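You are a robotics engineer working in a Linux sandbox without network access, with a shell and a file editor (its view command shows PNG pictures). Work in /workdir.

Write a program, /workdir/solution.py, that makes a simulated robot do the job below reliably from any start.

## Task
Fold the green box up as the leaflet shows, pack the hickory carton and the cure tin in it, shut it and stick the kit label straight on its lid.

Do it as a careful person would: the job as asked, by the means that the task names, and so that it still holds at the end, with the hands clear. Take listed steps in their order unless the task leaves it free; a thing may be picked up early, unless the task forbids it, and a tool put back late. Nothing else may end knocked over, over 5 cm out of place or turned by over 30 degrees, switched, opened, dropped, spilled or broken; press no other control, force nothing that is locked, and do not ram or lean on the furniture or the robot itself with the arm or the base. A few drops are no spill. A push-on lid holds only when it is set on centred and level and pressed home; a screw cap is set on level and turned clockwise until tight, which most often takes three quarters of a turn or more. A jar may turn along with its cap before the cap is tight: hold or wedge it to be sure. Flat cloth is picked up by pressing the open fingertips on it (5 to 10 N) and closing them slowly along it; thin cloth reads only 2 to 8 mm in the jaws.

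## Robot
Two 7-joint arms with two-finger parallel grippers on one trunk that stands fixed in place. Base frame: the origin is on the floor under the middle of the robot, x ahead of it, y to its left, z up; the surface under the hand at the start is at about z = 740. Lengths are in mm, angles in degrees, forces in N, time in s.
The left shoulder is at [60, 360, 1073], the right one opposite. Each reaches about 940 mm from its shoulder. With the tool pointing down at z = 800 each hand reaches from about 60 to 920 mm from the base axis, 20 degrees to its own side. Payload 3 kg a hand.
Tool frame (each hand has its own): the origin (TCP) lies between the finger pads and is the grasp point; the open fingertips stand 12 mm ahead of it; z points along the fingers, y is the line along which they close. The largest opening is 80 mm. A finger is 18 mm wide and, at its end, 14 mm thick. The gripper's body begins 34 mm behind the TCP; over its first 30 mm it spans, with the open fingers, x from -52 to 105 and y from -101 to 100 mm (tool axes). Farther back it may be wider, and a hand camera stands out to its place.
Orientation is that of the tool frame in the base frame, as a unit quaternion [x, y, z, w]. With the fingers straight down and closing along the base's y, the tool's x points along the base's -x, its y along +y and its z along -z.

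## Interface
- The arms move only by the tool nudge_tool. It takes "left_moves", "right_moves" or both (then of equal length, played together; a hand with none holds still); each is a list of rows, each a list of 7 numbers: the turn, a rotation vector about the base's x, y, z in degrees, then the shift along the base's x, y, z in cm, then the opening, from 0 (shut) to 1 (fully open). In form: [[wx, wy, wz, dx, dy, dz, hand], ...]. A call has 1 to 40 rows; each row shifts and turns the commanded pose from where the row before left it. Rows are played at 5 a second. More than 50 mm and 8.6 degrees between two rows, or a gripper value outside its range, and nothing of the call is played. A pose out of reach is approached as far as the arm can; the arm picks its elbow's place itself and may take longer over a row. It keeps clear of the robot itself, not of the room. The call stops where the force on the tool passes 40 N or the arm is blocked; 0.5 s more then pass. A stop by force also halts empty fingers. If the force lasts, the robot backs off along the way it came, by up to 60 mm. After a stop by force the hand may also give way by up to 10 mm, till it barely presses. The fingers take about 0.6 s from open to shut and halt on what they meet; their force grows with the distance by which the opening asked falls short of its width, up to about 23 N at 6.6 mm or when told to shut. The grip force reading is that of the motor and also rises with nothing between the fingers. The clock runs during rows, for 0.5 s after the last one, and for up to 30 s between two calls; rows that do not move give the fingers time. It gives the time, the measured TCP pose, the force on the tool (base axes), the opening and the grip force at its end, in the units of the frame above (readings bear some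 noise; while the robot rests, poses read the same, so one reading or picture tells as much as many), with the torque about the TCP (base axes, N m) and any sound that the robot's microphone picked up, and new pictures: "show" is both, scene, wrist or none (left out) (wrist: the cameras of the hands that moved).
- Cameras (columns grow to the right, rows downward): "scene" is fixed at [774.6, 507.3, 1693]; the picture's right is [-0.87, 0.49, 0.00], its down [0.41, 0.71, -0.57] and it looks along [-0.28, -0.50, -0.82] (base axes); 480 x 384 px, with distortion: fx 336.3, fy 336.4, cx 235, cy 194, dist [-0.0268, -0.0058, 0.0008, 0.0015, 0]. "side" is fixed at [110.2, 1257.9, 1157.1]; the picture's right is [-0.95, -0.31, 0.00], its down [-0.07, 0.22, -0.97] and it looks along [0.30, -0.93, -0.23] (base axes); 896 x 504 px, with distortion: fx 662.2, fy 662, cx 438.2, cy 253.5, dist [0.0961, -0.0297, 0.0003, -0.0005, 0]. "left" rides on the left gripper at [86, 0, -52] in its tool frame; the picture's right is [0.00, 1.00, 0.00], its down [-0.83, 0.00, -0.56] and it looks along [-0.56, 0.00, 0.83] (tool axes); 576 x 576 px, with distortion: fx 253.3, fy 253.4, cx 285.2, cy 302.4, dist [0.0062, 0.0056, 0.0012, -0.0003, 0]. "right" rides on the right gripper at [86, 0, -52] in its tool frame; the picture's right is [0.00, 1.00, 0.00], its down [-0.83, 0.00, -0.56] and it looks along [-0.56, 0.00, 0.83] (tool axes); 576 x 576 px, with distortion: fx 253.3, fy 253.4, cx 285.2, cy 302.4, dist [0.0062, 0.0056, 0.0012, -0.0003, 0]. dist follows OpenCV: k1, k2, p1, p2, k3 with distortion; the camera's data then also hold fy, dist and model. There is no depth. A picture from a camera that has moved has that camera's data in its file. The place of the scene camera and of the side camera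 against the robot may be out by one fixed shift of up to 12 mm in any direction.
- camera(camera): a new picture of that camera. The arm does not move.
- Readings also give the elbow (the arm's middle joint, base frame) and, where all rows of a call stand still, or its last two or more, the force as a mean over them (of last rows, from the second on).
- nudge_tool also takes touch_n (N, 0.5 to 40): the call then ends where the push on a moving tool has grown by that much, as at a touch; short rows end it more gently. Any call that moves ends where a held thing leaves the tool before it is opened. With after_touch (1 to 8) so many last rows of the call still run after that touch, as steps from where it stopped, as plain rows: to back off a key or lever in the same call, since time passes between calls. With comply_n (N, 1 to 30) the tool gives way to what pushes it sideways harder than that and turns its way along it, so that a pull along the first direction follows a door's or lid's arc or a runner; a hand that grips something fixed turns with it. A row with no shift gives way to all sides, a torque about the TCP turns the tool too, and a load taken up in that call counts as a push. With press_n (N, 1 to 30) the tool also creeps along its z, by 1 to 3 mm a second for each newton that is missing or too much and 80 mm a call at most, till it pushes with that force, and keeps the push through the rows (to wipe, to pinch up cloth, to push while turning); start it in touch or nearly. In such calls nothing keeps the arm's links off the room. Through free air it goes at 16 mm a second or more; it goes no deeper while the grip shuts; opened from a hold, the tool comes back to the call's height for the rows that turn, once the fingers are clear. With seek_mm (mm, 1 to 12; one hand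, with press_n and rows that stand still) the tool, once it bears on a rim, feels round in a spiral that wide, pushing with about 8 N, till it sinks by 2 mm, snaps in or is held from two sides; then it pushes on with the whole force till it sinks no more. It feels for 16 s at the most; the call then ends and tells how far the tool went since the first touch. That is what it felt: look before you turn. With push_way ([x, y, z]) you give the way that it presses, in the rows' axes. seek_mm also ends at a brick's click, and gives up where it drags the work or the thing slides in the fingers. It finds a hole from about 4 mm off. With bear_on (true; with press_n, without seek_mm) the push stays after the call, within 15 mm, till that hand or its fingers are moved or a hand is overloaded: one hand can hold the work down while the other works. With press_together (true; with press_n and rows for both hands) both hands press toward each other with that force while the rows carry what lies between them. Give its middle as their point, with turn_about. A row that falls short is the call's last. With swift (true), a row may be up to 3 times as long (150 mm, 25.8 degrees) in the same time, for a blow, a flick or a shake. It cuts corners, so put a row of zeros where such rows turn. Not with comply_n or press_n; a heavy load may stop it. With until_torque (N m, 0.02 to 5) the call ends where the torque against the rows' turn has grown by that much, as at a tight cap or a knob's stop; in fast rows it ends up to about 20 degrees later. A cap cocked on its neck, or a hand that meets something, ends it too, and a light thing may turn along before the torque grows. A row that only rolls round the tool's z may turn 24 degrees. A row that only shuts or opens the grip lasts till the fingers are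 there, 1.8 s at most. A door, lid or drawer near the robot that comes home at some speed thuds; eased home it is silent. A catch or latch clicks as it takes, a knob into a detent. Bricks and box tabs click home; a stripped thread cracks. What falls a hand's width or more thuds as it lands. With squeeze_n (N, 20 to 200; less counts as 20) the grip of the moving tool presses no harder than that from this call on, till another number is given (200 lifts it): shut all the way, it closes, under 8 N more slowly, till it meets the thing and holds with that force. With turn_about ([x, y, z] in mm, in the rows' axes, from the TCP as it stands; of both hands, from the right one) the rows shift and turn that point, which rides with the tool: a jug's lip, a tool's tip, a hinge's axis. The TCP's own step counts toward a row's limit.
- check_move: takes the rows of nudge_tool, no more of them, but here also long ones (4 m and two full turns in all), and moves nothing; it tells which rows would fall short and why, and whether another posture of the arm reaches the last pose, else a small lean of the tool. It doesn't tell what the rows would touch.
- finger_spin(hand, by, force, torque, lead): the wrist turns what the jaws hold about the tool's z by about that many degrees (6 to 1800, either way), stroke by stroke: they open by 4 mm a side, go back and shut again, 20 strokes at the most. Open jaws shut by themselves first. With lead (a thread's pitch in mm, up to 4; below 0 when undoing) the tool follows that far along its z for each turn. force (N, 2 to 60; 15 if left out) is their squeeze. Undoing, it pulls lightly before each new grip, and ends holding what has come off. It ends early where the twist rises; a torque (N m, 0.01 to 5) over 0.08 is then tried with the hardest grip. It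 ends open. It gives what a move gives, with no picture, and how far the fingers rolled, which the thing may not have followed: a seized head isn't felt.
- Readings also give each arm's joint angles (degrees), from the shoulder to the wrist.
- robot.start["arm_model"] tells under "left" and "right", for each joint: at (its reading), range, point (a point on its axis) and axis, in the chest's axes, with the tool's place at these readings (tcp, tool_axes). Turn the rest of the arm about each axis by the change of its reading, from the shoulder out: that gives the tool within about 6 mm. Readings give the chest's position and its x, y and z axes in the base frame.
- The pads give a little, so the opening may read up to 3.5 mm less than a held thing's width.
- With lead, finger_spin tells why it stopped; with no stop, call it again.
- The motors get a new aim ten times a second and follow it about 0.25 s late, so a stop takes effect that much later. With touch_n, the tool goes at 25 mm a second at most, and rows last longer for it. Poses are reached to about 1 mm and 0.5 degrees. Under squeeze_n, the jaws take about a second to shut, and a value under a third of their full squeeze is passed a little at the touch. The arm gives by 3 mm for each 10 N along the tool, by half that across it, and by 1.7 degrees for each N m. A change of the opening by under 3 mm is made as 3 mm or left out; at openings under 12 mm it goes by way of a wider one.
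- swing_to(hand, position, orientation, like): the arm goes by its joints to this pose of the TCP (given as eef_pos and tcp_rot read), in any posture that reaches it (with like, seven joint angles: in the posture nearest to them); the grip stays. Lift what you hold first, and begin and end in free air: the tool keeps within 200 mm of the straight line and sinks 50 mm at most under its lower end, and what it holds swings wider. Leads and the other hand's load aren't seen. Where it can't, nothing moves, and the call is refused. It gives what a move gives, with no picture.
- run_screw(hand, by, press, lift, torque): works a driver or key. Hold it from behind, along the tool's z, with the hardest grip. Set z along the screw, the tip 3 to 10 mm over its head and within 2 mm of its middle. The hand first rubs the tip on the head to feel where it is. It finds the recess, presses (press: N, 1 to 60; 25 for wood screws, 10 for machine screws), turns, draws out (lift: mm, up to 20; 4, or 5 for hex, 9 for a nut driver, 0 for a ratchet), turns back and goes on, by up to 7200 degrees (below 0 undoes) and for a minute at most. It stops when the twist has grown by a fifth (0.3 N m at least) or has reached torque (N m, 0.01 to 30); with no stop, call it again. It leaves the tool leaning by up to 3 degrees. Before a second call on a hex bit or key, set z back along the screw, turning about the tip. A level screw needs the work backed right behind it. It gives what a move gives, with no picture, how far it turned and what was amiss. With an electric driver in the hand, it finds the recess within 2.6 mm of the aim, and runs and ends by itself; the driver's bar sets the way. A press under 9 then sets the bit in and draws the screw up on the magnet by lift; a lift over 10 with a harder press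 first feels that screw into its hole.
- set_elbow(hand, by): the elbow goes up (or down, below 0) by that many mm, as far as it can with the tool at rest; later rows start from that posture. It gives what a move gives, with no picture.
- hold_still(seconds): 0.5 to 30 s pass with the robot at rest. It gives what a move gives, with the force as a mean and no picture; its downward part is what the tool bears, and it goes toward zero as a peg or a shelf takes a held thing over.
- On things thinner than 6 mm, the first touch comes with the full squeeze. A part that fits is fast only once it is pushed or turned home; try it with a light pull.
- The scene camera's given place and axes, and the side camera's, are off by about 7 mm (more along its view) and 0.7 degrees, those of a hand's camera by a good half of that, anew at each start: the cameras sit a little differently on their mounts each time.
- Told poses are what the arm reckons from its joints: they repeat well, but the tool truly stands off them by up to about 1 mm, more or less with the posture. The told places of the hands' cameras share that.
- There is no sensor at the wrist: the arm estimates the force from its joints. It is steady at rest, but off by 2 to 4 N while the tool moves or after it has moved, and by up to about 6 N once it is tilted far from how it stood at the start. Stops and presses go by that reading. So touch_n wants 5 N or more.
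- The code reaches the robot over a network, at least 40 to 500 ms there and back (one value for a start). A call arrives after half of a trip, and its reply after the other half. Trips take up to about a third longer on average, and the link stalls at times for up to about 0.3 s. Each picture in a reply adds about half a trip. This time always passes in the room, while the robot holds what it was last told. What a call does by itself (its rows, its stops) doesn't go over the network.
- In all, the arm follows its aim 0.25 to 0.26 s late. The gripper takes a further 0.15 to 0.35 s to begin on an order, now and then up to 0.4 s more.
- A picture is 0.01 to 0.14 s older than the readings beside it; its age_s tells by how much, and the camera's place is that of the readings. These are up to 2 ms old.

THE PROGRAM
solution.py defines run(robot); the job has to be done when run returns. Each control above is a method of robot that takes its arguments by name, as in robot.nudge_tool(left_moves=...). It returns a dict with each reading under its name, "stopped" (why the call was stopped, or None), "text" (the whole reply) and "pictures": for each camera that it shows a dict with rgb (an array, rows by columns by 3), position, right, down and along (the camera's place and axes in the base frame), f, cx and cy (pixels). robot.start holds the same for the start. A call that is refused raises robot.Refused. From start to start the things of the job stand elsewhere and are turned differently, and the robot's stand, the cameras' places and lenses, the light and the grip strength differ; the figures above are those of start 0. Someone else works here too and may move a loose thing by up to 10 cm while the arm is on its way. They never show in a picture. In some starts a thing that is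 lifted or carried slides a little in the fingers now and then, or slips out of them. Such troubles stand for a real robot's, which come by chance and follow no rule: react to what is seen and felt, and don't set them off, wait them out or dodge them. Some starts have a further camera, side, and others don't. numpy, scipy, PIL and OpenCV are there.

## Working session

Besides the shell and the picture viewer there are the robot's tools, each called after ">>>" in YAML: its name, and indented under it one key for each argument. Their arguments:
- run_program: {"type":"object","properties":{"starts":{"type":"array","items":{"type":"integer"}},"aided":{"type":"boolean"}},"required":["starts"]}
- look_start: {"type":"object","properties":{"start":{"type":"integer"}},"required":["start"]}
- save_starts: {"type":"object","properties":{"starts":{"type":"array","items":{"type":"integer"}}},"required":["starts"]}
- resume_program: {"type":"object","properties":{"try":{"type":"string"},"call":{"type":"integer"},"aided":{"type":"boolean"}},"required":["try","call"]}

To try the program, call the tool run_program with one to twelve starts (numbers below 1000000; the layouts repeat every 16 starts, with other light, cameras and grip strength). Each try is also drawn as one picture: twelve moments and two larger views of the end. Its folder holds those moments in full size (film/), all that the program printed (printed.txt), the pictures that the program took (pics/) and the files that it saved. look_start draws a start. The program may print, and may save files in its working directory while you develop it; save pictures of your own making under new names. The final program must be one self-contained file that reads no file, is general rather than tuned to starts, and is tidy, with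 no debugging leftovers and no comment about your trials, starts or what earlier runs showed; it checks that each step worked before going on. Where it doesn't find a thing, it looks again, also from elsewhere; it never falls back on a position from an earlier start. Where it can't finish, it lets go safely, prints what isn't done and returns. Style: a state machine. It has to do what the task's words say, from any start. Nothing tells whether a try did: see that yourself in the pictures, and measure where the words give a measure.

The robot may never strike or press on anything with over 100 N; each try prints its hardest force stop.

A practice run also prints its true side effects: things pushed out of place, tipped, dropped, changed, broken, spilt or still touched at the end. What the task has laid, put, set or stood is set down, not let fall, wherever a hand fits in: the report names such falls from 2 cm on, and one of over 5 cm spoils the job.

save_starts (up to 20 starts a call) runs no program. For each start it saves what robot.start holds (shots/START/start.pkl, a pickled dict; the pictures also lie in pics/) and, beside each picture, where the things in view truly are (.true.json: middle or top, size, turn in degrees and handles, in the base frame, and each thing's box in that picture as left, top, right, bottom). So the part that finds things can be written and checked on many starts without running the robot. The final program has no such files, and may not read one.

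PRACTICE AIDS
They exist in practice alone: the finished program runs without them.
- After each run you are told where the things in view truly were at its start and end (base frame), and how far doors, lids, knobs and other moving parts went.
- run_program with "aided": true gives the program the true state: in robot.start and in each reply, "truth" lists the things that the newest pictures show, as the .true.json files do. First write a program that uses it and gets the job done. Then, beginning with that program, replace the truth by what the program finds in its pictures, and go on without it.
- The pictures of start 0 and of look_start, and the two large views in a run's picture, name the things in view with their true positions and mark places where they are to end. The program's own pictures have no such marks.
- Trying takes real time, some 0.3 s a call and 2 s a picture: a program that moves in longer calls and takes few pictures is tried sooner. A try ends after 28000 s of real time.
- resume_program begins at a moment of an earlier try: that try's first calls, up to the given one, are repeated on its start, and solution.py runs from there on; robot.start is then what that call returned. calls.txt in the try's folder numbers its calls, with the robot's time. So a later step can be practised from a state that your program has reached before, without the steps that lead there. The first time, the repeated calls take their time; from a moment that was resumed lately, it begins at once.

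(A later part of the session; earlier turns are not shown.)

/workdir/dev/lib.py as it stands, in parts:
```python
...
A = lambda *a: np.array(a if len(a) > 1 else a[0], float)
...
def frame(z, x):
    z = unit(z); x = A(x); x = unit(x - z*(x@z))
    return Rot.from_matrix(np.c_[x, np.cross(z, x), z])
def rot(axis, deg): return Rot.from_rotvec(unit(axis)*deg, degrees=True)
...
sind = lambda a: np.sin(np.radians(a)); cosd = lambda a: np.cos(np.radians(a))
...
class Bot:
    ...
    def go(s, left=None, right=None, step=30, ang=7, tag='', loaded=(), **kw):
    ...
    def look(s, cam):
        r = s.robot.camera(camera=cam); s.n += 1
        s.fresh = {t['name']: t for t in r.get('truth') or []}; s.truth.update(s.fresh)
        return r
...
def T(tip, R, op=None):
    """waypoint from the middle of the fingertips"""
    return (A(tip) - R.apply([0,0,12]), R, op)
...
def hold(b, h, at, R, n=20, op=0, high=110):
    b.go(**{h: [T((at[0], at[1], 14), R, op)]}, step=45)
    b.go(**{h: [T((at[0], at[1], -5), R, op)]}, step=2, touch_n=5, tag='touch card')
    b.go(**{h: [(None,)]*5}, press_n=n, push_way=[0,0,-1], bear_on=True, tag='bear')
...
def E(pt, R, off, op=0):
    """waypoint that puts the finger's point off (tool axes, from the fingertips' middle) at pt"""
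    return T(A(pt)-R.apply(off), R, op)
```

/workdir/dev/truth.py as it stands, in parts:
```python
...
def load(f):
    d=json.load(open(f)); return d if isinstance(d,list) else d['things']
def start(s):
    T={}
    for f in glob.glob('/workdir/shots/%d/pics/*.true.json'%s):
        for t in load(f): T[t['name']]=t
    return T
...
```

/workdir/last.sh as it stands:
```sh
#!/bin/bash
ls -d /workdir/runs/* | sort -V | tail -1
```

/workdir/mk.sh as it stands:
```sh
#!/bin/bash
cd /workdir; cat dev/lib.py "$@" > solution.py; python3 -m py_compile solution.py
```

>>> resume_program:
  try: "018_start13"
  call: 7
  aided: true

```text
start 13: the program ran to its end; ended at 31 s after 13 calls; force stops 0; side effects: ck box is still touched; ck box front is still touched; picture: runs/027_start13/film.png
truly, at the start (base frame, mm): green box middle [557.0, 101.0, 741.0], turned -84.0 degrees; hickory carton middle [721.0, 413.0, 750.0], turned -80.0 degrees; green box inside top [561.0, 101.0, 743.0], turned -84.0 degrees; cure tin middle [501.0, 439.0, 750.0], turned 119.0 degrees; kit label middle [673.0, -256.0, 815.0], turned -63.0 degrees; green box right wall top middle [577.0, -75.0, 741.0], turned to 0.0 degrees (shut 90.0, open 0.0); green box right inner wall middle [581.0, -110.0, 741.0], turned to 0.0 degrees (shut 90.0, open 0.0); green box right outer wall middle [573.0, -40.0, 741.0], turned to 0.0 degrees (shut 90.0, open 0.0); green box right front ear middle [475.0, -44.0, 741.0], turned to -0.0 degrees (shut 90.0, open 0.0); green box right back ear middle [669.0, -23.0, 741.0], turned to 0.0 degrees (shut 90.0, open 0.0); label feeder middle [697.0, -245.0, 777.0], turned -63.0 degrees; green box front wall middle [459.0, 90.0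, 741.0], turned to 0.0 degrees (shut 90.0, open 0.0); green box back wall middle [656.0, 111.0, 741.0], turned to -0.0 degrees (shut 90.0, open 0.0); green box left inner wall middle [534.0, 311.0, 741.0], turned to 0.0 degrees (shut 90.0, open 0.0); green box right lid wing middle [767.0, 2.0, 741.0], turned to 0.0 degrees (shut 90.0, open 0.0); green box left wall top middle [538.0, 276.0, 741.0], turned to 0.0 degrees (shut 90.0, open 0.0)
truly, at the end (base frame, mm): green box middle [562.0, 101.0, 741.0], turned -84.0 degrees; hickory carton middle [721.0, 413.0, 750.0], turned -80.0 degrees; green box inside top [566.0, 101.0, 743.0], turned -84.0 degrees; cure tin middle [501.0, 439.0, 750.0], turned 119.0 degrees; kit label middle [673.0, -256.0, 815.0], turned -63.0 degrees; green box front wall middle [473.0, 92.0, 764.0], turned to 44.3 degrees (shut 90.0, open 0.0); green box back wall middle [661.0, 111.0, 742.0], turned to 0.0 degrees (shut 90.0, open 0.0); green box left front ear middle [460.0, 226.0, 763.0], turned to 0.0 degrees (shut 90.0, open 0.0); green box left outer wall middle [548.0, 241.0, 742.0], turned to 0.0 degrees (shut 90.0, open 0.0); green box left back ear middle [646.0, 245.0, 742.0], turned to 0.0 degrees (shut 90.0, open 0.0); green box left wall top middle [544.0, 277.0, 742.0], turned to -0.0 degrees (shut 90.0, open 0.0); green box lid middle [757.0, 120.0, 742.0], turned to -0.0 degrees (shut 90.0, open 0.0); green box right outer wall middle [576.0, -40.0, 742.0], turned to 0.0 degrees (shut 90.0, open 0.0); green box right back ear middle [673.0, -24.0, 742.0], turned to 0.0 degrees (shut 90.0, open 0.0); green box right front ear middle [487.0, -42.0, 763.0], turned to -0.0 degrees (shut 90.0, open 0.0); green box left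 inner wall middle [541.0, 312.0, 742.0], turned to -0.0 degrees (shut 90.0, open 0.0)
truly, parts that move: green box right wall top turns from 90 (shut) to 0 (open) degrees: 0 at the start, 0 to 0 on the way, 0 at the end; green box right inner wall turns from 90 (shut) to 0 (open) degrees: 0 at the start, 0 to 0 on the way, 0 at the end; green box right outer wall turns from 90 (shut) to 0 (open) degrees: 0 at the start, 0 to 0 on the way, 0 at the end; green box right front ear turns from 90 (shut) to 0 (open) degrees: -0 at the start, -0 to -0 on the way, -0 at the end; green box right back ear turns from 90 (shut) to 0 (open) degrees: 0 at the start, 0 to 0 on the way, 0 at the end; green box front wall turns from 90 (shut) to 0 (open) degrees: 0 at the start, 0 to 44.3 on the way, 44.3 at the end; green box back wall turns from 90 (shut) to 0 (open) degrees: -0 at the start, -0 to -0 on the way, 0 at the end; green box left inner wall turns from 90 (shut) to 0 (open) degrees: 0 at the start, 0 to 0 on the way, -0 at the end
```

```bash
cd /workdir; R=$(./last.sh); cat $R/log.txt | cut -c1-220
```

```text
#1 near t=15 | r tip[-34.6 -149.0 0.5] F[-1.7 0.3 0.7] M[25 -133 119] g0.0/12 ## - box [1.1 0.9 1.0] yaw -84 tilt 0
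#2 push t=17 | r tip[-36.0 -139.6 0.4] F[0.4 -9.1 1.4] M[-4 -39 -39] g0.0/12 ## - box [0.4 4.0 1.0] yaw -84 tilt 0
#3 arc t=18 | r tip[-36.0 -139.1 1.6] F[0.1 -9.0 -0.7] M[-120 -87 -89] g0.0/11 ## F=1.0 box [0.4 4.0 1.0] yaw -84 tilt 0
#4 arc t=19 | r tip[-36.0 -139.0 4.4] F[-0.2 -8.5 -1.0] M[-101 -9 -49] g0.0/12 ## F=3.4 box [0.4 4.0 1.0] yaw -84 tilt 0
#5 arc t=20 | r tip[-36.1 -138.3 7.2] F[-1.3 -6.2 -2.1] M[-184 -30 -129] g0.0/12 ## F=6.2 box [0.4 4.0 1.0] yaw -84 tilt 0
#6 arc t=22 | r tip[-36.0 -138.0 10.7] F[-1.6 -7.6 -3.2] M[-149 -84 -9] g0.0/12 ## F=9.0 box [0.4 4.0 1.0] yaw -84 tilt 0
#7 arc t=23 | r tip[-36.0 -137.2 14.0] F[-0.4 -7.7 -2.3] M[-203 -18 9] g0.0/12 ## F=12.2 box [0.4 4.0 2.0] yaw -84 tilt 0
#8 arc t=24 | r tip[-36.1 -136.4 17.6] F[-1.6 -8.5 -2.5] M[-89 9 0] g0.0/12 ## F=15.4 box [0.4 4.0 2.0] yaw -84 tilt 0
#9 arc t=26 | r tip[-35.7 -134.6 22.3] F[-2.1 -8.4 -2.3] M[-103 -210 -99] g0.0/12 ## F=19.5 box [0.5 5.0 2.0] yaw -84 tilt 0
#10 arc t=27 | r tip[-35.7 -132.7 27.2] F[-3.1 -8.7 -2.1] M[-100 -180 -29] g0.0/12 ## F=24.3 box [0.5 5.0 1.0] yaw -84 tilt 0
#11 arc t=29 | r tip[-35.9 -127.2 35.6] F[-0.0 -10.3 -0.2] M[-263 -112 -59] g0.0/12 ## F=33.2 box [0.5 5.0 1.0] yaw -84 tilt 0
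#12 arc t=30 | r tip[-35.9 -119.3 44.9] F[0.5 -10.7 4.1] M[-71 -283 -39] g0.0/12 ## F=44.2 box [0.5 5.0 1.0] yaw -84 tilt 0
```

```bash
cd /workdir; cat > dev/e18.py <<'E'
def run(robot):
    b = Bot(robot); b.c = A(562,101,740); b.B = rot(Z,-84)
    U = 30
    R0 = frame(-Z, -Y); toe = A(-9,0,0)
    def P(a, r, t=1.5): return A(U, -66.6-r*cosd(a)-t*sind(a), 1.5+r*sind(a)-t*cosd(a))
    b.go(right=[E(P(30,68), R0, toe), E(P(15,80), R0, toe), E(P(15,90), R0, toe)], step=10, tag='off')
    RL = rot(X,-35)*frame(-Z, -Y)
    b.go(left=[T((-25,25,30), RL, 0), T((-40,55,30), RL, 1)])
    hold(b, 'left', (-40,55), RL, 20, op=1)
    b.go(right=[E(P(6,70), R0, toe), E(P(8,60), R0, toe)]+[E(P(a,56), R0, toe) for a in (20,30,40,50,60)], step=10, tag='arc')
    for top in (90, 120, 150, 174):
        b.go(right=[E(P(a,54), R0, toe) for a in range(60,top+1,6)], step=10, tag='to %d' % top)
        b.go(right=[(None,)]*3, tag='still')
        b.go(right=[E(P(a,54), R0, toe) for a in range(top-6,top//2-15,-6)], step=10, tag='back')
    b.look('side')
E
./mk.sh dev/e18.py; tail -2 runs/027_start13/calls.txt
```

```text
19 30.3 s nudge_tool
20 30.8 s camera
```

>>> resume_program:
  try: "027_start13"
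  call: 19
  aided: true

```text
start 13: the program ran to its end; ended at 80 s after 19 calls; force stops 1, the hardest at 42 N; side effects: ck box is still touched; picture: runs/028_start13/film.png
truly, at the start (base frame, mm): green box middle [557.0, 101.0, 741.0], turned -84.0 degrees; hickory carton middle [721.0, 413.0, 750.0], turned -80.0 degrees; green box inside top [561.0, 101.0, 743.0], turned -84.0 degrees; cure tin middle [501.0, 439.0, 750.0], turned 119.0 degrees; kit label middle [673.0, -256.0, 815.0], turned -63.0 degrees; green box right wall top middle [577.0, -75.0, 741.0], turned to 0.0 degrees (shut 90.0, open 0.0); green box right inner wall middle [581.0, -110.0, 741.0], turned to 0.0 degrees (shut 90.0, open 0.0); green box right outer wall middle [573.0, -40.0, 741.0], turned to 0.0 degrees (shut 90.0, open 0.0); green box right front ear middle [475.0, -44.0, 741.0], turned to -0.0 degrees (shut 90.0, open 0.0); green box right back ear middle [669.0, -23.0, 741.0], turned to 0.0 degrees (shut 90.0, open 0.0); label feeder middle [697.0, -245.0, 777.0], turned -63.0 degrees; green box front wall middle [459.0, 90.0, 741.0], turned to 0.0 degrees (shut 90.0, open 0.0); green box back wall middle [656.0, 111.0, 741.0], turned to -0.0 degrees (shut 90.0, open 0.0); green box left inner wall middle [534.0, 311.0, 741.0], turned to 0.0 degrees (shut 90.0, open 0.0); green box right lid wing middle [767.0, 2.0, 741.0], turned to 0.0 degrees (shut 90.0, open 0.0); green box left wall top middle [538.0, 276.0, 741.0], turned to 0.0 degrees (shut 90.0, open 0.0)
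truly, at the end (base frame, mm): green box middle [570.0, 100.0, 741.0], turned -82.0 degrees; hickory carton middle [721.0, 413.0, 750.0], turned -80.0 degrees; green box inside top [574.0, 101.0, 743.0], turned -82.0 degrees; cure tin middle [501.0, 439.0, 750.0], turned 119.0 degrees; kit label middle [673.0, -256.0, 815.0], turned -63.0 degrees; green box front wall middle [502.0, 91.0, 774.0], turned to 85.6 degrees (shut 90.0, open 0.0); green box back wall middle [669.0, 113.0, 742.0], turned to 0.0 degrees (shut 90.0, open 0.0); green box left back ear middle [649.0, 247.0, 742.0], turned to 0.0 degrees (shut 90.0, open 0.0); green box right front ear middle [508.0, -42.0, 772.0], turned to -23.1 degrees (shut 90.0, open 0.0); green box left outer wall middle [552.0, 240.0, 742.0], turned to 0.0 degrees (shut 90.0, open 0.0); green box lid middle [765.0, 126.0, 742.0], turned to -0.0 degrees (shut 90.0, open 0.0); green box left wall top middle [547.0, 276.0, 742.0], turned to -0.0 degrees (shut 90.0, open 0.0); green box left lid wing middle [750.0, 247.0, 742.0], turned to 0.0 degrees (shut 90.0, open 0.0); green box left front ear middle [473.0, 221.0, 772.0], turned to -23.1 degrees (shut 90.0, open 0.0); green box right outer wall middle [589.0, -40.0, 742.0], turned to 0.0 degrees (shut 90.0, open 0.0); green box right back ear middle [685.0, -21.0, 742.0], turned to 0.0 degrees (shut 90.0, open 0.0)
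truly, parts that move: green box right wall top turns from 90 (shut) to 0 (open) degrees: 0 at the start, 0 to 0 on the way, -0 at the end; green box right inner wall turns from 90 (shut) to 0 (open) degrees: 0 at the start, 0 to 0 on the way, 0 at the end; green box right outer wall turns from 90 (shut) to 0 (open) degrees: 0 at the start, 0 to 0.5 on the way, 0 at the end; green box right front ear turns from 90 (shut) to 0 (open) degrees: -0 at the start, -34.4 to -0 on the way, -23.1 at the end; green box right back ear turns from 90 (shut) to 0 (open) degrees: 0 at the start, 0 to 0 on the way, 0 at the end; green box front wall turns from 90 (shut) to 0 (open) degrees: 0 at the start, 0 to 148.4 on the way, 85.6 at the end; green box back wall turns from 90 (shut) to 0 (open) degrees: -0 at the start, -0 to 2.3 on the way, 0 at the end; green box left inner wall turns from 90 (shut) to 0 (open) degrees: 0 at the start, 0 to 0 on the way, -0 at the end
```

```bash
cd /workdir; R=$(./last.sh); cat $R/log.txt | cut -c1-220
```

```text
#1 off t=34 | r tip[29.5 -159.8 21.4] F[-1.1 -0.1 0.0] M[-3 -130 10] g0.0/13 ## F=18.0 box [2.3 2.8 1.0] yaw -83 tilt 0
#2  t=36 | l tip[-40.8 49.2 18.4] F[1.8 -2.9 1.2] M[518 146 -140] g80.0/0 ## F=18.0 box [1.2 1.9 1.0] yaw -83 tilt 0
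#3  t=37 | l tip[-39.5 55.3 14.2] F[1.2 -2.0 1.1] M[474 20 -30] g80.0/0 ## F=18.0 box [1.2 1.9 1.0] yaw -83 tilt 0
#4 touch card t=39 | l tip[-39.8 55.0 8.2] F[1.0 -0.8 2.0] M[248 164 20] g80.0/0 TOUCH ## F=18.0 box [1.2 1.9 1.0] yaw -83 tilt 0
#5 bear t=41 | l tip[-39.6 55.4 7.9] F[-0.2 -6.2 18.7] M[151 195 -20] g80.0/0 ## F=18.0 box [2.2 1.8 2.0] yaw -83 tilt 0
#6 arc t=44 | r tip[30.1 -107.1 49.0] F[-0.4 -4.9 1.0] M[26 -133 100] g0.0/12 ## F=53.4 B=2.3 box [2.5 4.8 4.0] yaw -82 tilt 2
#7 to 90 t=46 | r tip[29.2 -76.0 56.0] F[-1.2 -2.9 0.6] M[61 -86 210] g0.0/12 ## F=85.2 box [2.5 4.8 2.0] yaw -82 tilt 0
#8 still t=48 | r tip[29.2 -76.0 56.0] F[-1.3 -2.6 0.3] M[11 -81 250] g0.0/12 ## F=85.2 box [2.5 4.8 2.0] yaw -82 tilt 0
#9 back t=50 | r tip[30.6 -119.2 31.7] F[-2.5 0.9 -0.4] M[-57 -164 40] g0.0/12 ## F=44.4 box [2.5 4.8 2.0] yaw -82 tilt 0
#10 to 120 t=54 | r tip[30.6 -50.6 49.6] F[-1.5 -3.0 1.8] M[-93 -221 90] g0.0/12 ## F=113.3 box [2.5 4.8 2.0] yaw -82 tilt 0
#11 still t=55 | r tip[30.6 -50.6 49.6] F[-1.5 -2.8 1.8] M[-114 -229 90] g0.0/12 ## F=113.3 box [2.5 4.8 2.0] yaw -82 tilt 0
#12 back t=59 | r tip[29.6 -112.6 40.0] F[-2.6 0.5 -1.0] M[-62 -214 50] g0.0/12 ## F=61.0 box [2.5 4.8 2.0] yaw -82 tilt 0
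#13 to 150 t=63 | r tip[29.5 -30.7 34.3] F[1.6 -6.7 9.4] M[-180 -91 120] g0.0/12 ## F=141.5 LFe=-12.2 RFe=-12.2 box [2.5 4.8 1.0] yaw -82 tilt 0
#14 still t=64 | r tip[29.4 -30.0 33.3] F[-0.0 -4.9 8.0] M[-208 -68 110] g0.0/12 ## F=142.9 LFe=-17.3 RFe=-17.3 box [2.5 4.8 1.0] yaw -82 tilt 0
#15 back t=68 | r tip[30.4 -97.9 47.1] F[-0.6 0.2 -0.7] M[12 -71 20] g0.0/12 ## F=78.2 LFe=-4.3 RFe=-4.3 box [2.5 4.8 2.0] yaw -83 tilt 0
#16 to 174 t=73 | r tip[29.4 -25.3 29.0] F[-1.0 -0.7 5.2] M[16 -31 120] g0.0/0 STOP: stopped in row 20 (right hand): the force on the tool passed its limit at 42 N (the readings are from after the stop); the commanded po
#17 still t=75 | r tip[29.3 -25.2 29.3] F[-0.2 -3.0 7.0] M[125 -143 90] g0.0/0 ## F=147.7 LFe=-34.1 RFe=-34.1 box [1.8 7.9 1.0] yaw -82 tilt 0
#18 back t=79 | r tip[29.9 -88.9 51.0] F[-1.1 0.7 -0.3] M[-30 -97 110] g0.0/0 ## F=85.6 LFe=-23.1 RFe=-23.1 box [1.8 7.9 1.0] yaw -82 tilt 0
```

```bash
cd /workdir; cat tmp/geom.py | head -40; cat shots/1/pics/000_scene.json; cat > dev/rect.py <<'E'
import numpy as np, cv2, pickle, json, sys
def project(c, P):
    d = np.asarray(P, float)-np.array(c['position']); z = d@np.array(c['along']); zz = np.where(z > 1, z, np.nan)
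    x = d@np.array(c['right'])/zz; y = d@np.array(c['down'])/zz
    k1,k2,p1,p2,k3 = c['dist']; r2 = x*x+y*y; r2 = np.where(r2 < 3.5, r2, np.nan); g = 1+k1*r2+k2*r2**2+k3*r2**3
    return np.stack([c['f']*(x*g+2*p1*x*y+p2*(r2+2*x*x))+c['cx'], c['fy']*(y*g+p1*(r2+2*y*y)+2*p2*x*y)+c['cy']], -1)
def top(c, xr=(100,1100), yr=(-800,900), s=2.5, z=740):
    X, Y = np.meshgrid(np.arange(xr[1], xr[0], -s), np.arange(yr[1], yr[0], -s), indexing='ij')
    uv = np.nan_to_num(project(c, np.stack([X, Y, np.full_like(X, z)], -1)), nan=-9).astype(np.float32)
    return cv2.remap(np.ascontiguousarray(c['rgb']), uv[...,0], uv[...,1], cv2.INTER_LINEAR)
if __name__ == '__main__':
    ims = []
    for k in range(16):
        s = pickle.load(open('/workdir/shots/%d/start.pkl'%k,'rb')); im = top(s['pictures']['scene'], s=3.4).copy()
        for x in range(200,1100,200): cv2.line(im,(0,int((1100-x)/3.4)),(8,int((1100-x)/3.4)),(255,255,0),1); cv2.putText(im,str(x),(10,int((1100-x)/3.4)+3),0,0.3,(255,255,0))
        for y in range(-600,900,200):
            cv2.putText(im,str(y),(int((900-y)/3.4)-10,290),0,0.3,(255,255,0))
            for x in range(200,1100,200): cv2.circle(im,(int((900-y)/3.4),int((1100-x)/3.4)),1,(255,0,0),-1)
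        cv2.putText(im,str(k),(470,15),0,0.5,(255,255,0)); ims.append(im)
    cv2.imwrite('/workdir/tmp/a.png', np.vstack([np.hstack(ims[i:i+4]) for i in range(0,16,4)])[...,::-1])
E
python3 dev/rect.py
```

```text
import json, numpy as np, collections, cv2
from PIL import Image
acc=collections.defaultdict(list)
for i in range(16):
    T={}
    for c in ['scene','left','right','side']:
        for t in json.load(open(f'shots/{i}/pics/000_{c}.true.json'))['things']: T.setdefault(t['name'],t)
    b=T['green box']; c=np.array(b['centre'][:2])
    # refine yaw from axes
    yaw=np.radians(b['yaw'])
    R=np.array([[np.cos(yaw),-np.sin(yaw)],[np.sin(yaw),np.cos(yaw)]])
    for n,t in T.items():
        if 'moves' in t:
            f=lambda p:R.T@(np.array(p[:2])-c)
            acc[n].append(np.r_[f(t['pivot']),f(t['centre']),f(t['handles'][0]) if 'handles' in t else [0,0],R.T@np.array(t['axis'][:2]),t['pivot'][2]])
        if n=='green box inside': acc[n].append(R.T@(np.array(t['top'][:2])-c))
for n in sorted(acc): print(n,len(acc[n]),np.round(np.mean(acc[n],0),1))
cam=json.load(open('runs/002_start3/pics/009_right.json'))
im=np.array(Image.open('runs/002_start3/pics/009_right.png').convert('RGB'))
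yaw=np.radians(-120); s=2.5
us=np.arange(-270,270,1/s); vs=np.arange(340,-160,-1/s)
U,V=np.meshgrid(us,vs)
P=np.stack([435+U*np.cos(yaw)-V*np.sin(yaw),110+U*np.sin(yaw)+V*np.cos(yaw),743+0*U],-1)-cam['position']
x=P@cam['right']/(P@cam['along']); y=P@cam['down']/(P@cam['along'])
k1,k2,p1,p2,k3=cam['dist']; r2=x*x+y*y; d=1+k1*r2+k2*r2*r2
xd=x*d+2*p1*x*y+p2*(r2+2*x*x); yd=y*d+p1*(r2+2*y*y)+2*p2*x*y
out=cv2.remap(im,(xd*cam['f']+cam['cx']).astype('f4'),(yd*cam['fy']+cam['cy']).astype('f4'),cv2.INTER_CUBIC)
for u in range(-250,251,50):
    cv2.line(out,(int((u+270)*s),0),(int((u+270)*s),out.shape[0]),(255,255,0),1); cv2.putText(out,str(u),(int((u+270)*s),12),0,0.5,(255,255,0))
for v in range(-150,341,50):
    cv2.line(out,(0,int((340-v)*s)),(out.shape[1],int((340-v)*s)),(255,255,0),1); cv2.putText(out,str(v),(0,int((340-v)*s)),0,0.5,(255,255,0))
Image.fromarray(out).save('tmp/a.png')
{"position": [101.3, -596.3, 1404.1], "right": [0.7613, -0.6484, 0.0], "down": [-0.382, -0.4485, -0.808], "along": [0.5239, 0.6152, -0.5891], "f": 509.1, "cx": 235.0, "cy": 194.0, "fy": 509.1, "dist": [-0.0268, -0.0058, 0.0008, 0.0015, 0], "model": "radial", "age_s": 0.019}
```

View /workdir/tmp/a.png

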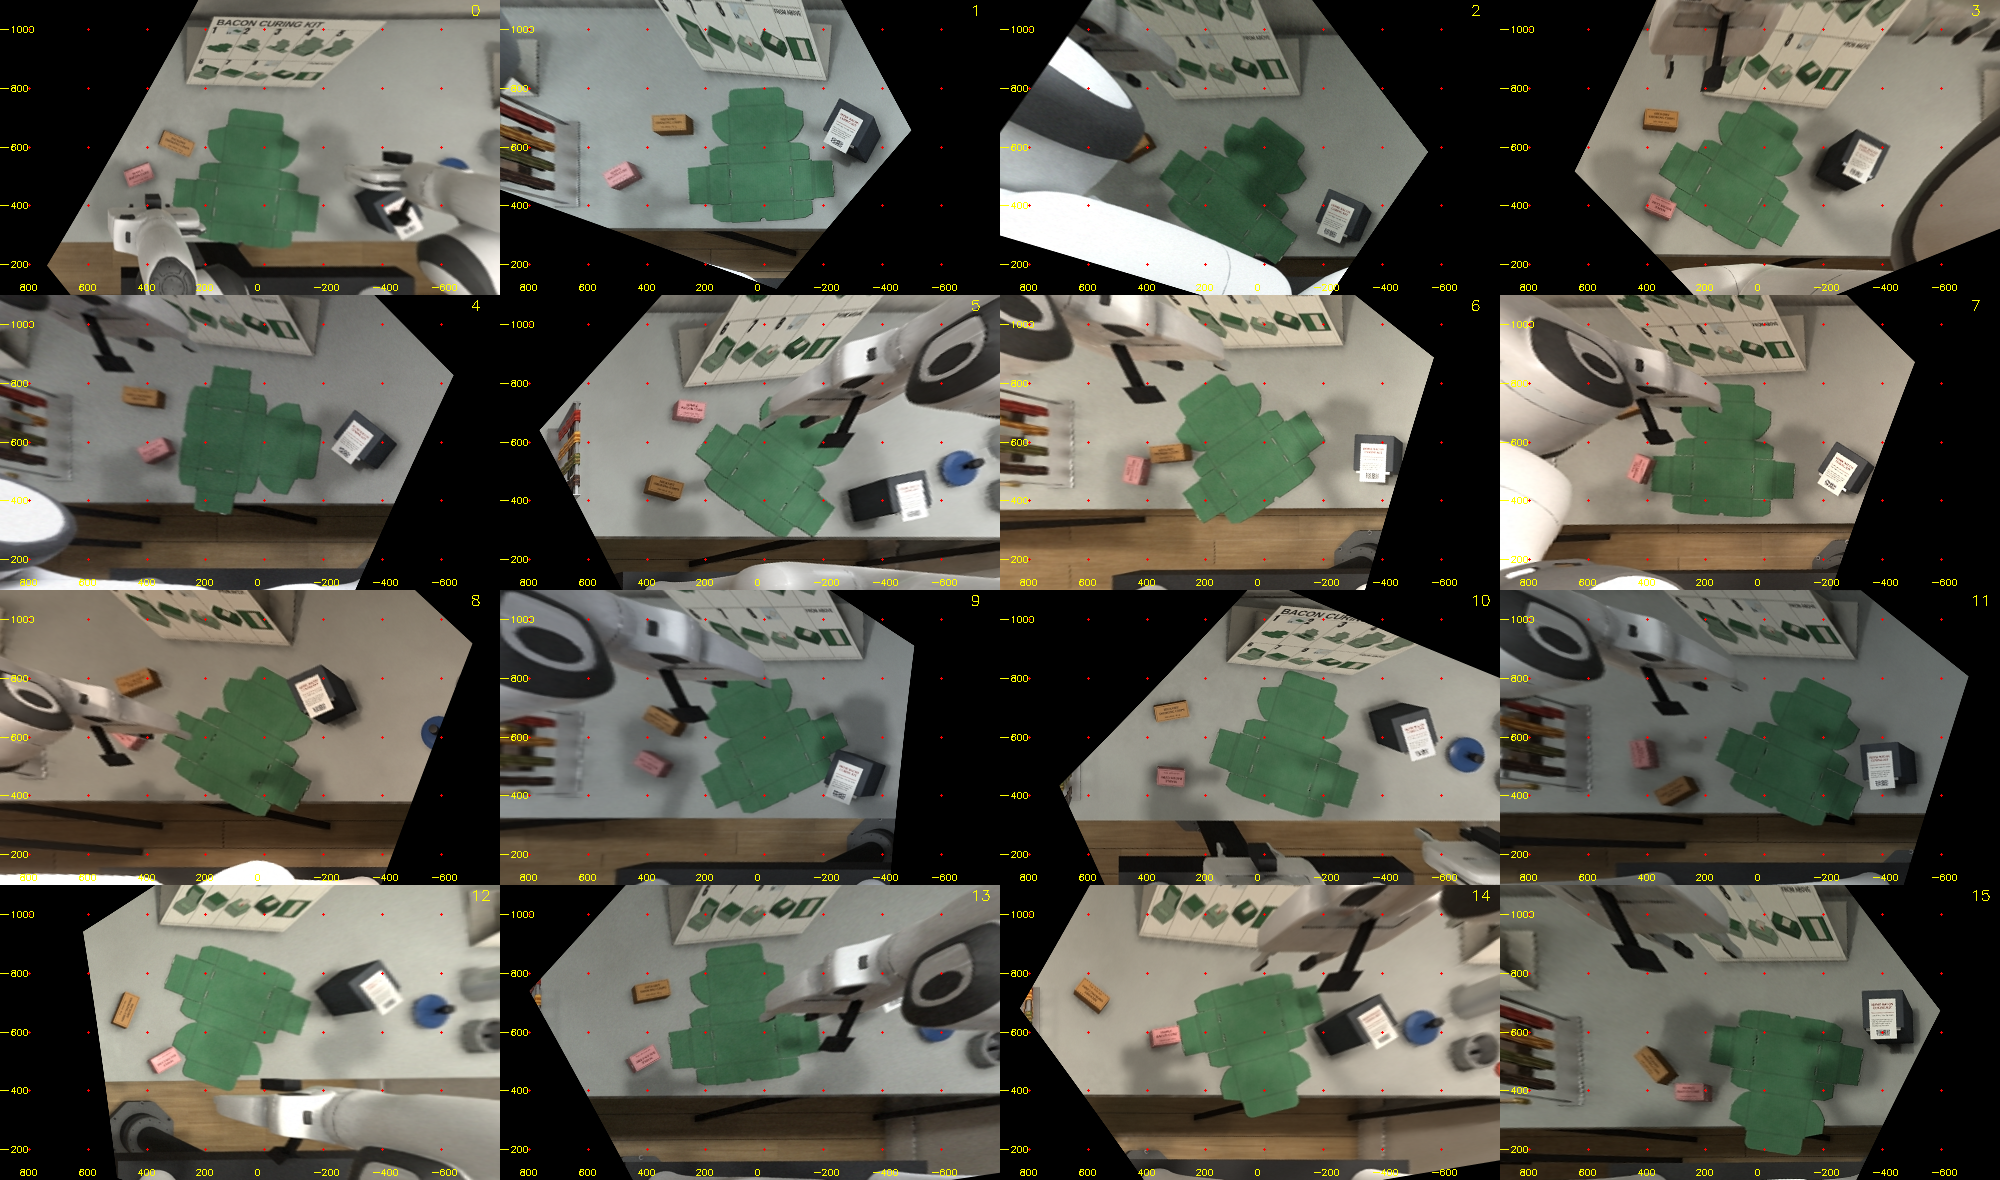

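```bash
cd /workdir; ls; ls dev runs; cat dev/lib.py; cat mk.sh last.sh
```

```text
__pycache__
dev
last.sh
mk.sh
pics
runs
shots
solution.py
start0
tmp
dev:
e1.py
e10.py
e11.py
e12.py
e13.py
e14.py
e15.py
e16.py
e17.py
e18.py
e2.py
e3.py
e4.py
e5.py
e6.py
e7.py
e8.py
e9.py
lib.py
mont.py
rect.py
truth.py

runs:
002_start3
003_start1
004_start1
005_start1
006_start1
007_start1
008_start1
009_start1
010_start1
011_start1
012_start1
013_start1
014_start1
015_start1
016_start1
017_start1
018_start13
019_start13
020_start13
021_start13
022_start13
023_start13
024_start13
025_start13
026_start13
027_start13
028_start13
import numpy as np, os, pickle, time
from scipy.spatial.transform import Rotation as Rot, Slerp
np.set_printoptions(precision=1, suppress=True, linewidth=200, formatter={'float': lambda x: '%.1f' % x, 'int': str})
A = lambda *a: np.array(a if len(a) > 1 else a[0], float)
def unit(v):
    v = A(v); return v/np.linalg.norm(v)
def frame(z, x):
    z = unit(z); x = A(x); x = unit(x - z*(x@z))
    return Rot.from_matrix(np.c_[x, np.cross(z, x), z])
def rot(axis, deg): return Rot.from_rotvec(unit(axis)*deg, degrees=True)
X, Y, Z = np.eye(3)
sind = lambda a: np.sin(np.radians(a)); cosd = lambda a: np.cos(np.radians(a))
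SHORT = {'front wall':'F','back wall':'B','lid':'lid','tuck flap':'tuck','left front ear':'LFe','right front ear':'RFe','left back ear':'LBe','right back ear':'RBe',
 'left outer wall':'LO','right outer wall':'RO','left wall top':'LT','right wall top':'RT','left inner wall':'LI','right inner wall':'RI','left lid wing':'Lw','right lid wing':'Rw'}
_f = open('log.txt', 'w')
def print(*a):
    _f.write(' '.join(str(x) for x in a)+'\n'); _f.flush()
class Bot:
    def __init__(s, robot):
        s.robot = robot; s.r = robot.start; s.n = 0
        s.op = {h: min(1, max(0, s.r[h+'_finger_gap']/80)) for h in ('left', 'right')}
        for h in s.op:
            if s.r[h+'_finger_gap'] < 1.5: s.op[h] = 0
        s.truth = {}; s.cmd = {}; s.note(s.r)
        s.c = A(0,0,0); s.B = Rot.identity()
    def note(s, r):
        s.r = r
        s.fresh = {t['name']: t for t in r.get('truth') or []}
        s.truth.update(s.fresh)
    def box_from_truth(s):
        b = s.truth['green box']; s.c = A(b['centre'][0], b['centre'][1], 740); 
        ys = []
        yaw = b['yaw']
        s.B = rot(Z, yaw)
    def pose(s, h):
        return s.B.inv().apply(A(s.r[h+'_eef_pos'])-s.c), s.B.inv()*Rot.from_quat(s.r[h+'_tcp_rot'])
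    def tip(s, h):
        p, R = s.pose(h); return p + R.apply([0,0,12])
    def force(s, h): return s.B.inv().apply(s.r[h+'_force'])
    def rows(s, left=None, right=None, step=30, ang=7, loaded=()):
        ways = {h: w for h, w in (('left', left), ('right', right)) if w}
        n = max(len(w) for w in ways.values())
        cur = {h: s.cmd[h] if h in loaded and s.cmd.get(h) else s.pose(h) for h in ways}; op = dict(s.op); out = {h: [] for h in ways}
        for i in range(n):
            seg = {}; k = 1
            for h, w in ways.items():
                wp = w[min(i, len(w)-1)]
                p = cur[h][0] if wp[0] is None else A(wp[0]); R = cur[h][1] if len(wp) < 2 or wp[1] is None else wp[1]
                o = wp[2] if len(wp) > 2 and wp[2] is not None else op[h]
                d = s.B.apply(p-cur[h][0]); rv = s.B.apply((R*cur[h][1].inv()).as_rotvec(degrees=True))
                seg[h] = (d, rv, o); cur[h] = (p, R); op[h] = o
                k = max(k, int(np.ceil(np.linalg.norm(d)/step)), int(np.ceil(np.linalg.norm(rv)/ang)))
            for h, (d, rv, o) in seg.items():
                out[h] += [[float(x) for x in list(rv/k)+list(d/k/10)+[o]]]*k
        s.end = cur
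        return out, op
    def go(s, left=None, right=None, step=30, ang=7, tag='', loaded=(), **kw):
        out, op = s.rows(left, right, step, ang, loaded)
        n = len(next(iter(out.values())))
        for i in range(0, n, 40):
            k = dict(kw)
            if i+40 < n: k.pop('show', None)
            r = s.robot.nudge_tool(**{h+'_moves': v[i:i+40] for h, v in out.items()}, **k)
            s.n += 1; s.note(r)
            if r['stopped']: break
        s.op = op
        for h in out: s.cmd[h] = None if r['stopped'] or 'press_n' in kw else s.end[h]
        s.log(tag, out.keys())
        return r
    def call(s, name, **kw):
        r = getattr(s.robot, name)(**kw); s.n += 1
        if name != 'check_move' and 'left_eef_pos' in r: s.note(r)
        return r
    def look(s, cam):
        r = s.robot.camera(camera=cam); s.n += 1
        s.fresh = {t['name']: t for t in r.get('truth') or []}; s.truth.update(s.fresh)
        return r
    def angles(s):
        return ' '.join('%s=%.1f' % (v, s.fresh['green box '+k]['now']) for k, v in SHORT.items() if 'green box '+k in s.fresh and abs(s.fresh['green box '+k]['now']) > 0.5) or '-'
    def log(s, tag, hands=('left', 'right')):
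        r = s.r; t = '#%d %s t=%.0f' % (s.n, tag, r['time_s'])
        for h in hands:
            t += ' | %s tip%s F%s M%s g%.1f/%.0f' % (h[0], s.tip(h), s.force(h), (s.B.inv().apply(r[h+'_wrist_torque'])*1000).astype(int), r[h+'_finger_gap'], r[h+'_finger_force'])
        if r['stopped']: t += ' TOUCH' if 'as much as was asked' in r['stopped'] else ' STOP: ' + str(r['stopped'])[:200]
        extra = [l for l in r['text'].split('\n') if not l.startswith(('left_', 'right_', 'time_s', 'chest', 'left joints', 'right joints', 'stops so far')) and l.strip() and l != r['stopped']]
        if extra: t += ' || ' + ' / '.join(extra)[:300]
        b = s.fresh.get('green box')
        print(t, '##', s.angles(), ('box %s yaw %.0f tilt %s' % (s.B.inv().apply(A(b['centre'])-s.c), b['yaw'], b['tilt'])) if b else '')
def T(tip, R, op=None):
    """waypoint from the middle of the fingertips"""
    return (A(tip) - R.apply([0,0,12]), R, op)
def part(b, name):
    t = b.truth['green box '+name]
    return b.B.inv().apply(A(t['pivot'])-b.c), b.B.inv().apply(t['axis']), t['now']
def fit_frame(b):
    """box frame from the floor's true centre and the hinge axes"""
    t = b.truth['green box']; b.c = A(t['centre'][0], t['centre'][1], 740); b.B = rot(Z, t['yaw'])
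    L, Rr = b.truth.get('green box left inner wall'), b.truth.get('green box right inner wall')
    if L and Rr and abs(L['now']) < 1 and abs(Rr['now']) < 1:
        d = A(Rr['pivot'])-A(L['pivot']); yaw = np.degrees(np.arctan2(d[1], d[0]))
        if abs((yaw-t['yaw']+180) % 360-180) < 1: b.B = rot(Z, yaw)
    print('frame', b.c, b.B.as_rotvec(degrees=True))
def hold(b, h, at, R, n=20, op=0, high=110):
    b.go(**{h: [T((at[0], at[1], 14), R, op)]}, step=45)
    b.go(**{h: [T((at[0], at[1], -5), R, op)]}, step=2, touch_n=5, tag='touch card')
    b.go(**{h: [(None,)]*5}, press_n=n, push_way=[0,0,-1], bear_on=True, tag='bear')
def ang(b, n): 
    t = b.fresh.get('green box '+n); return t['now'] if t else np.nan
def E(pt, R, off, op=0):
    """waypoint that puts the finger's point off (tool axes, from the fingertips' middle) at pt"""
    return T(A(pt)-R.apply(off), R, op)
#!/bin/bash
cd /workdir; cat dev/lib.py "$@" > solution.py; python3 -m py_compile solution.py
#!/bin/bash
ls -d /workdir/runs/* | sort -V | tail -1
```

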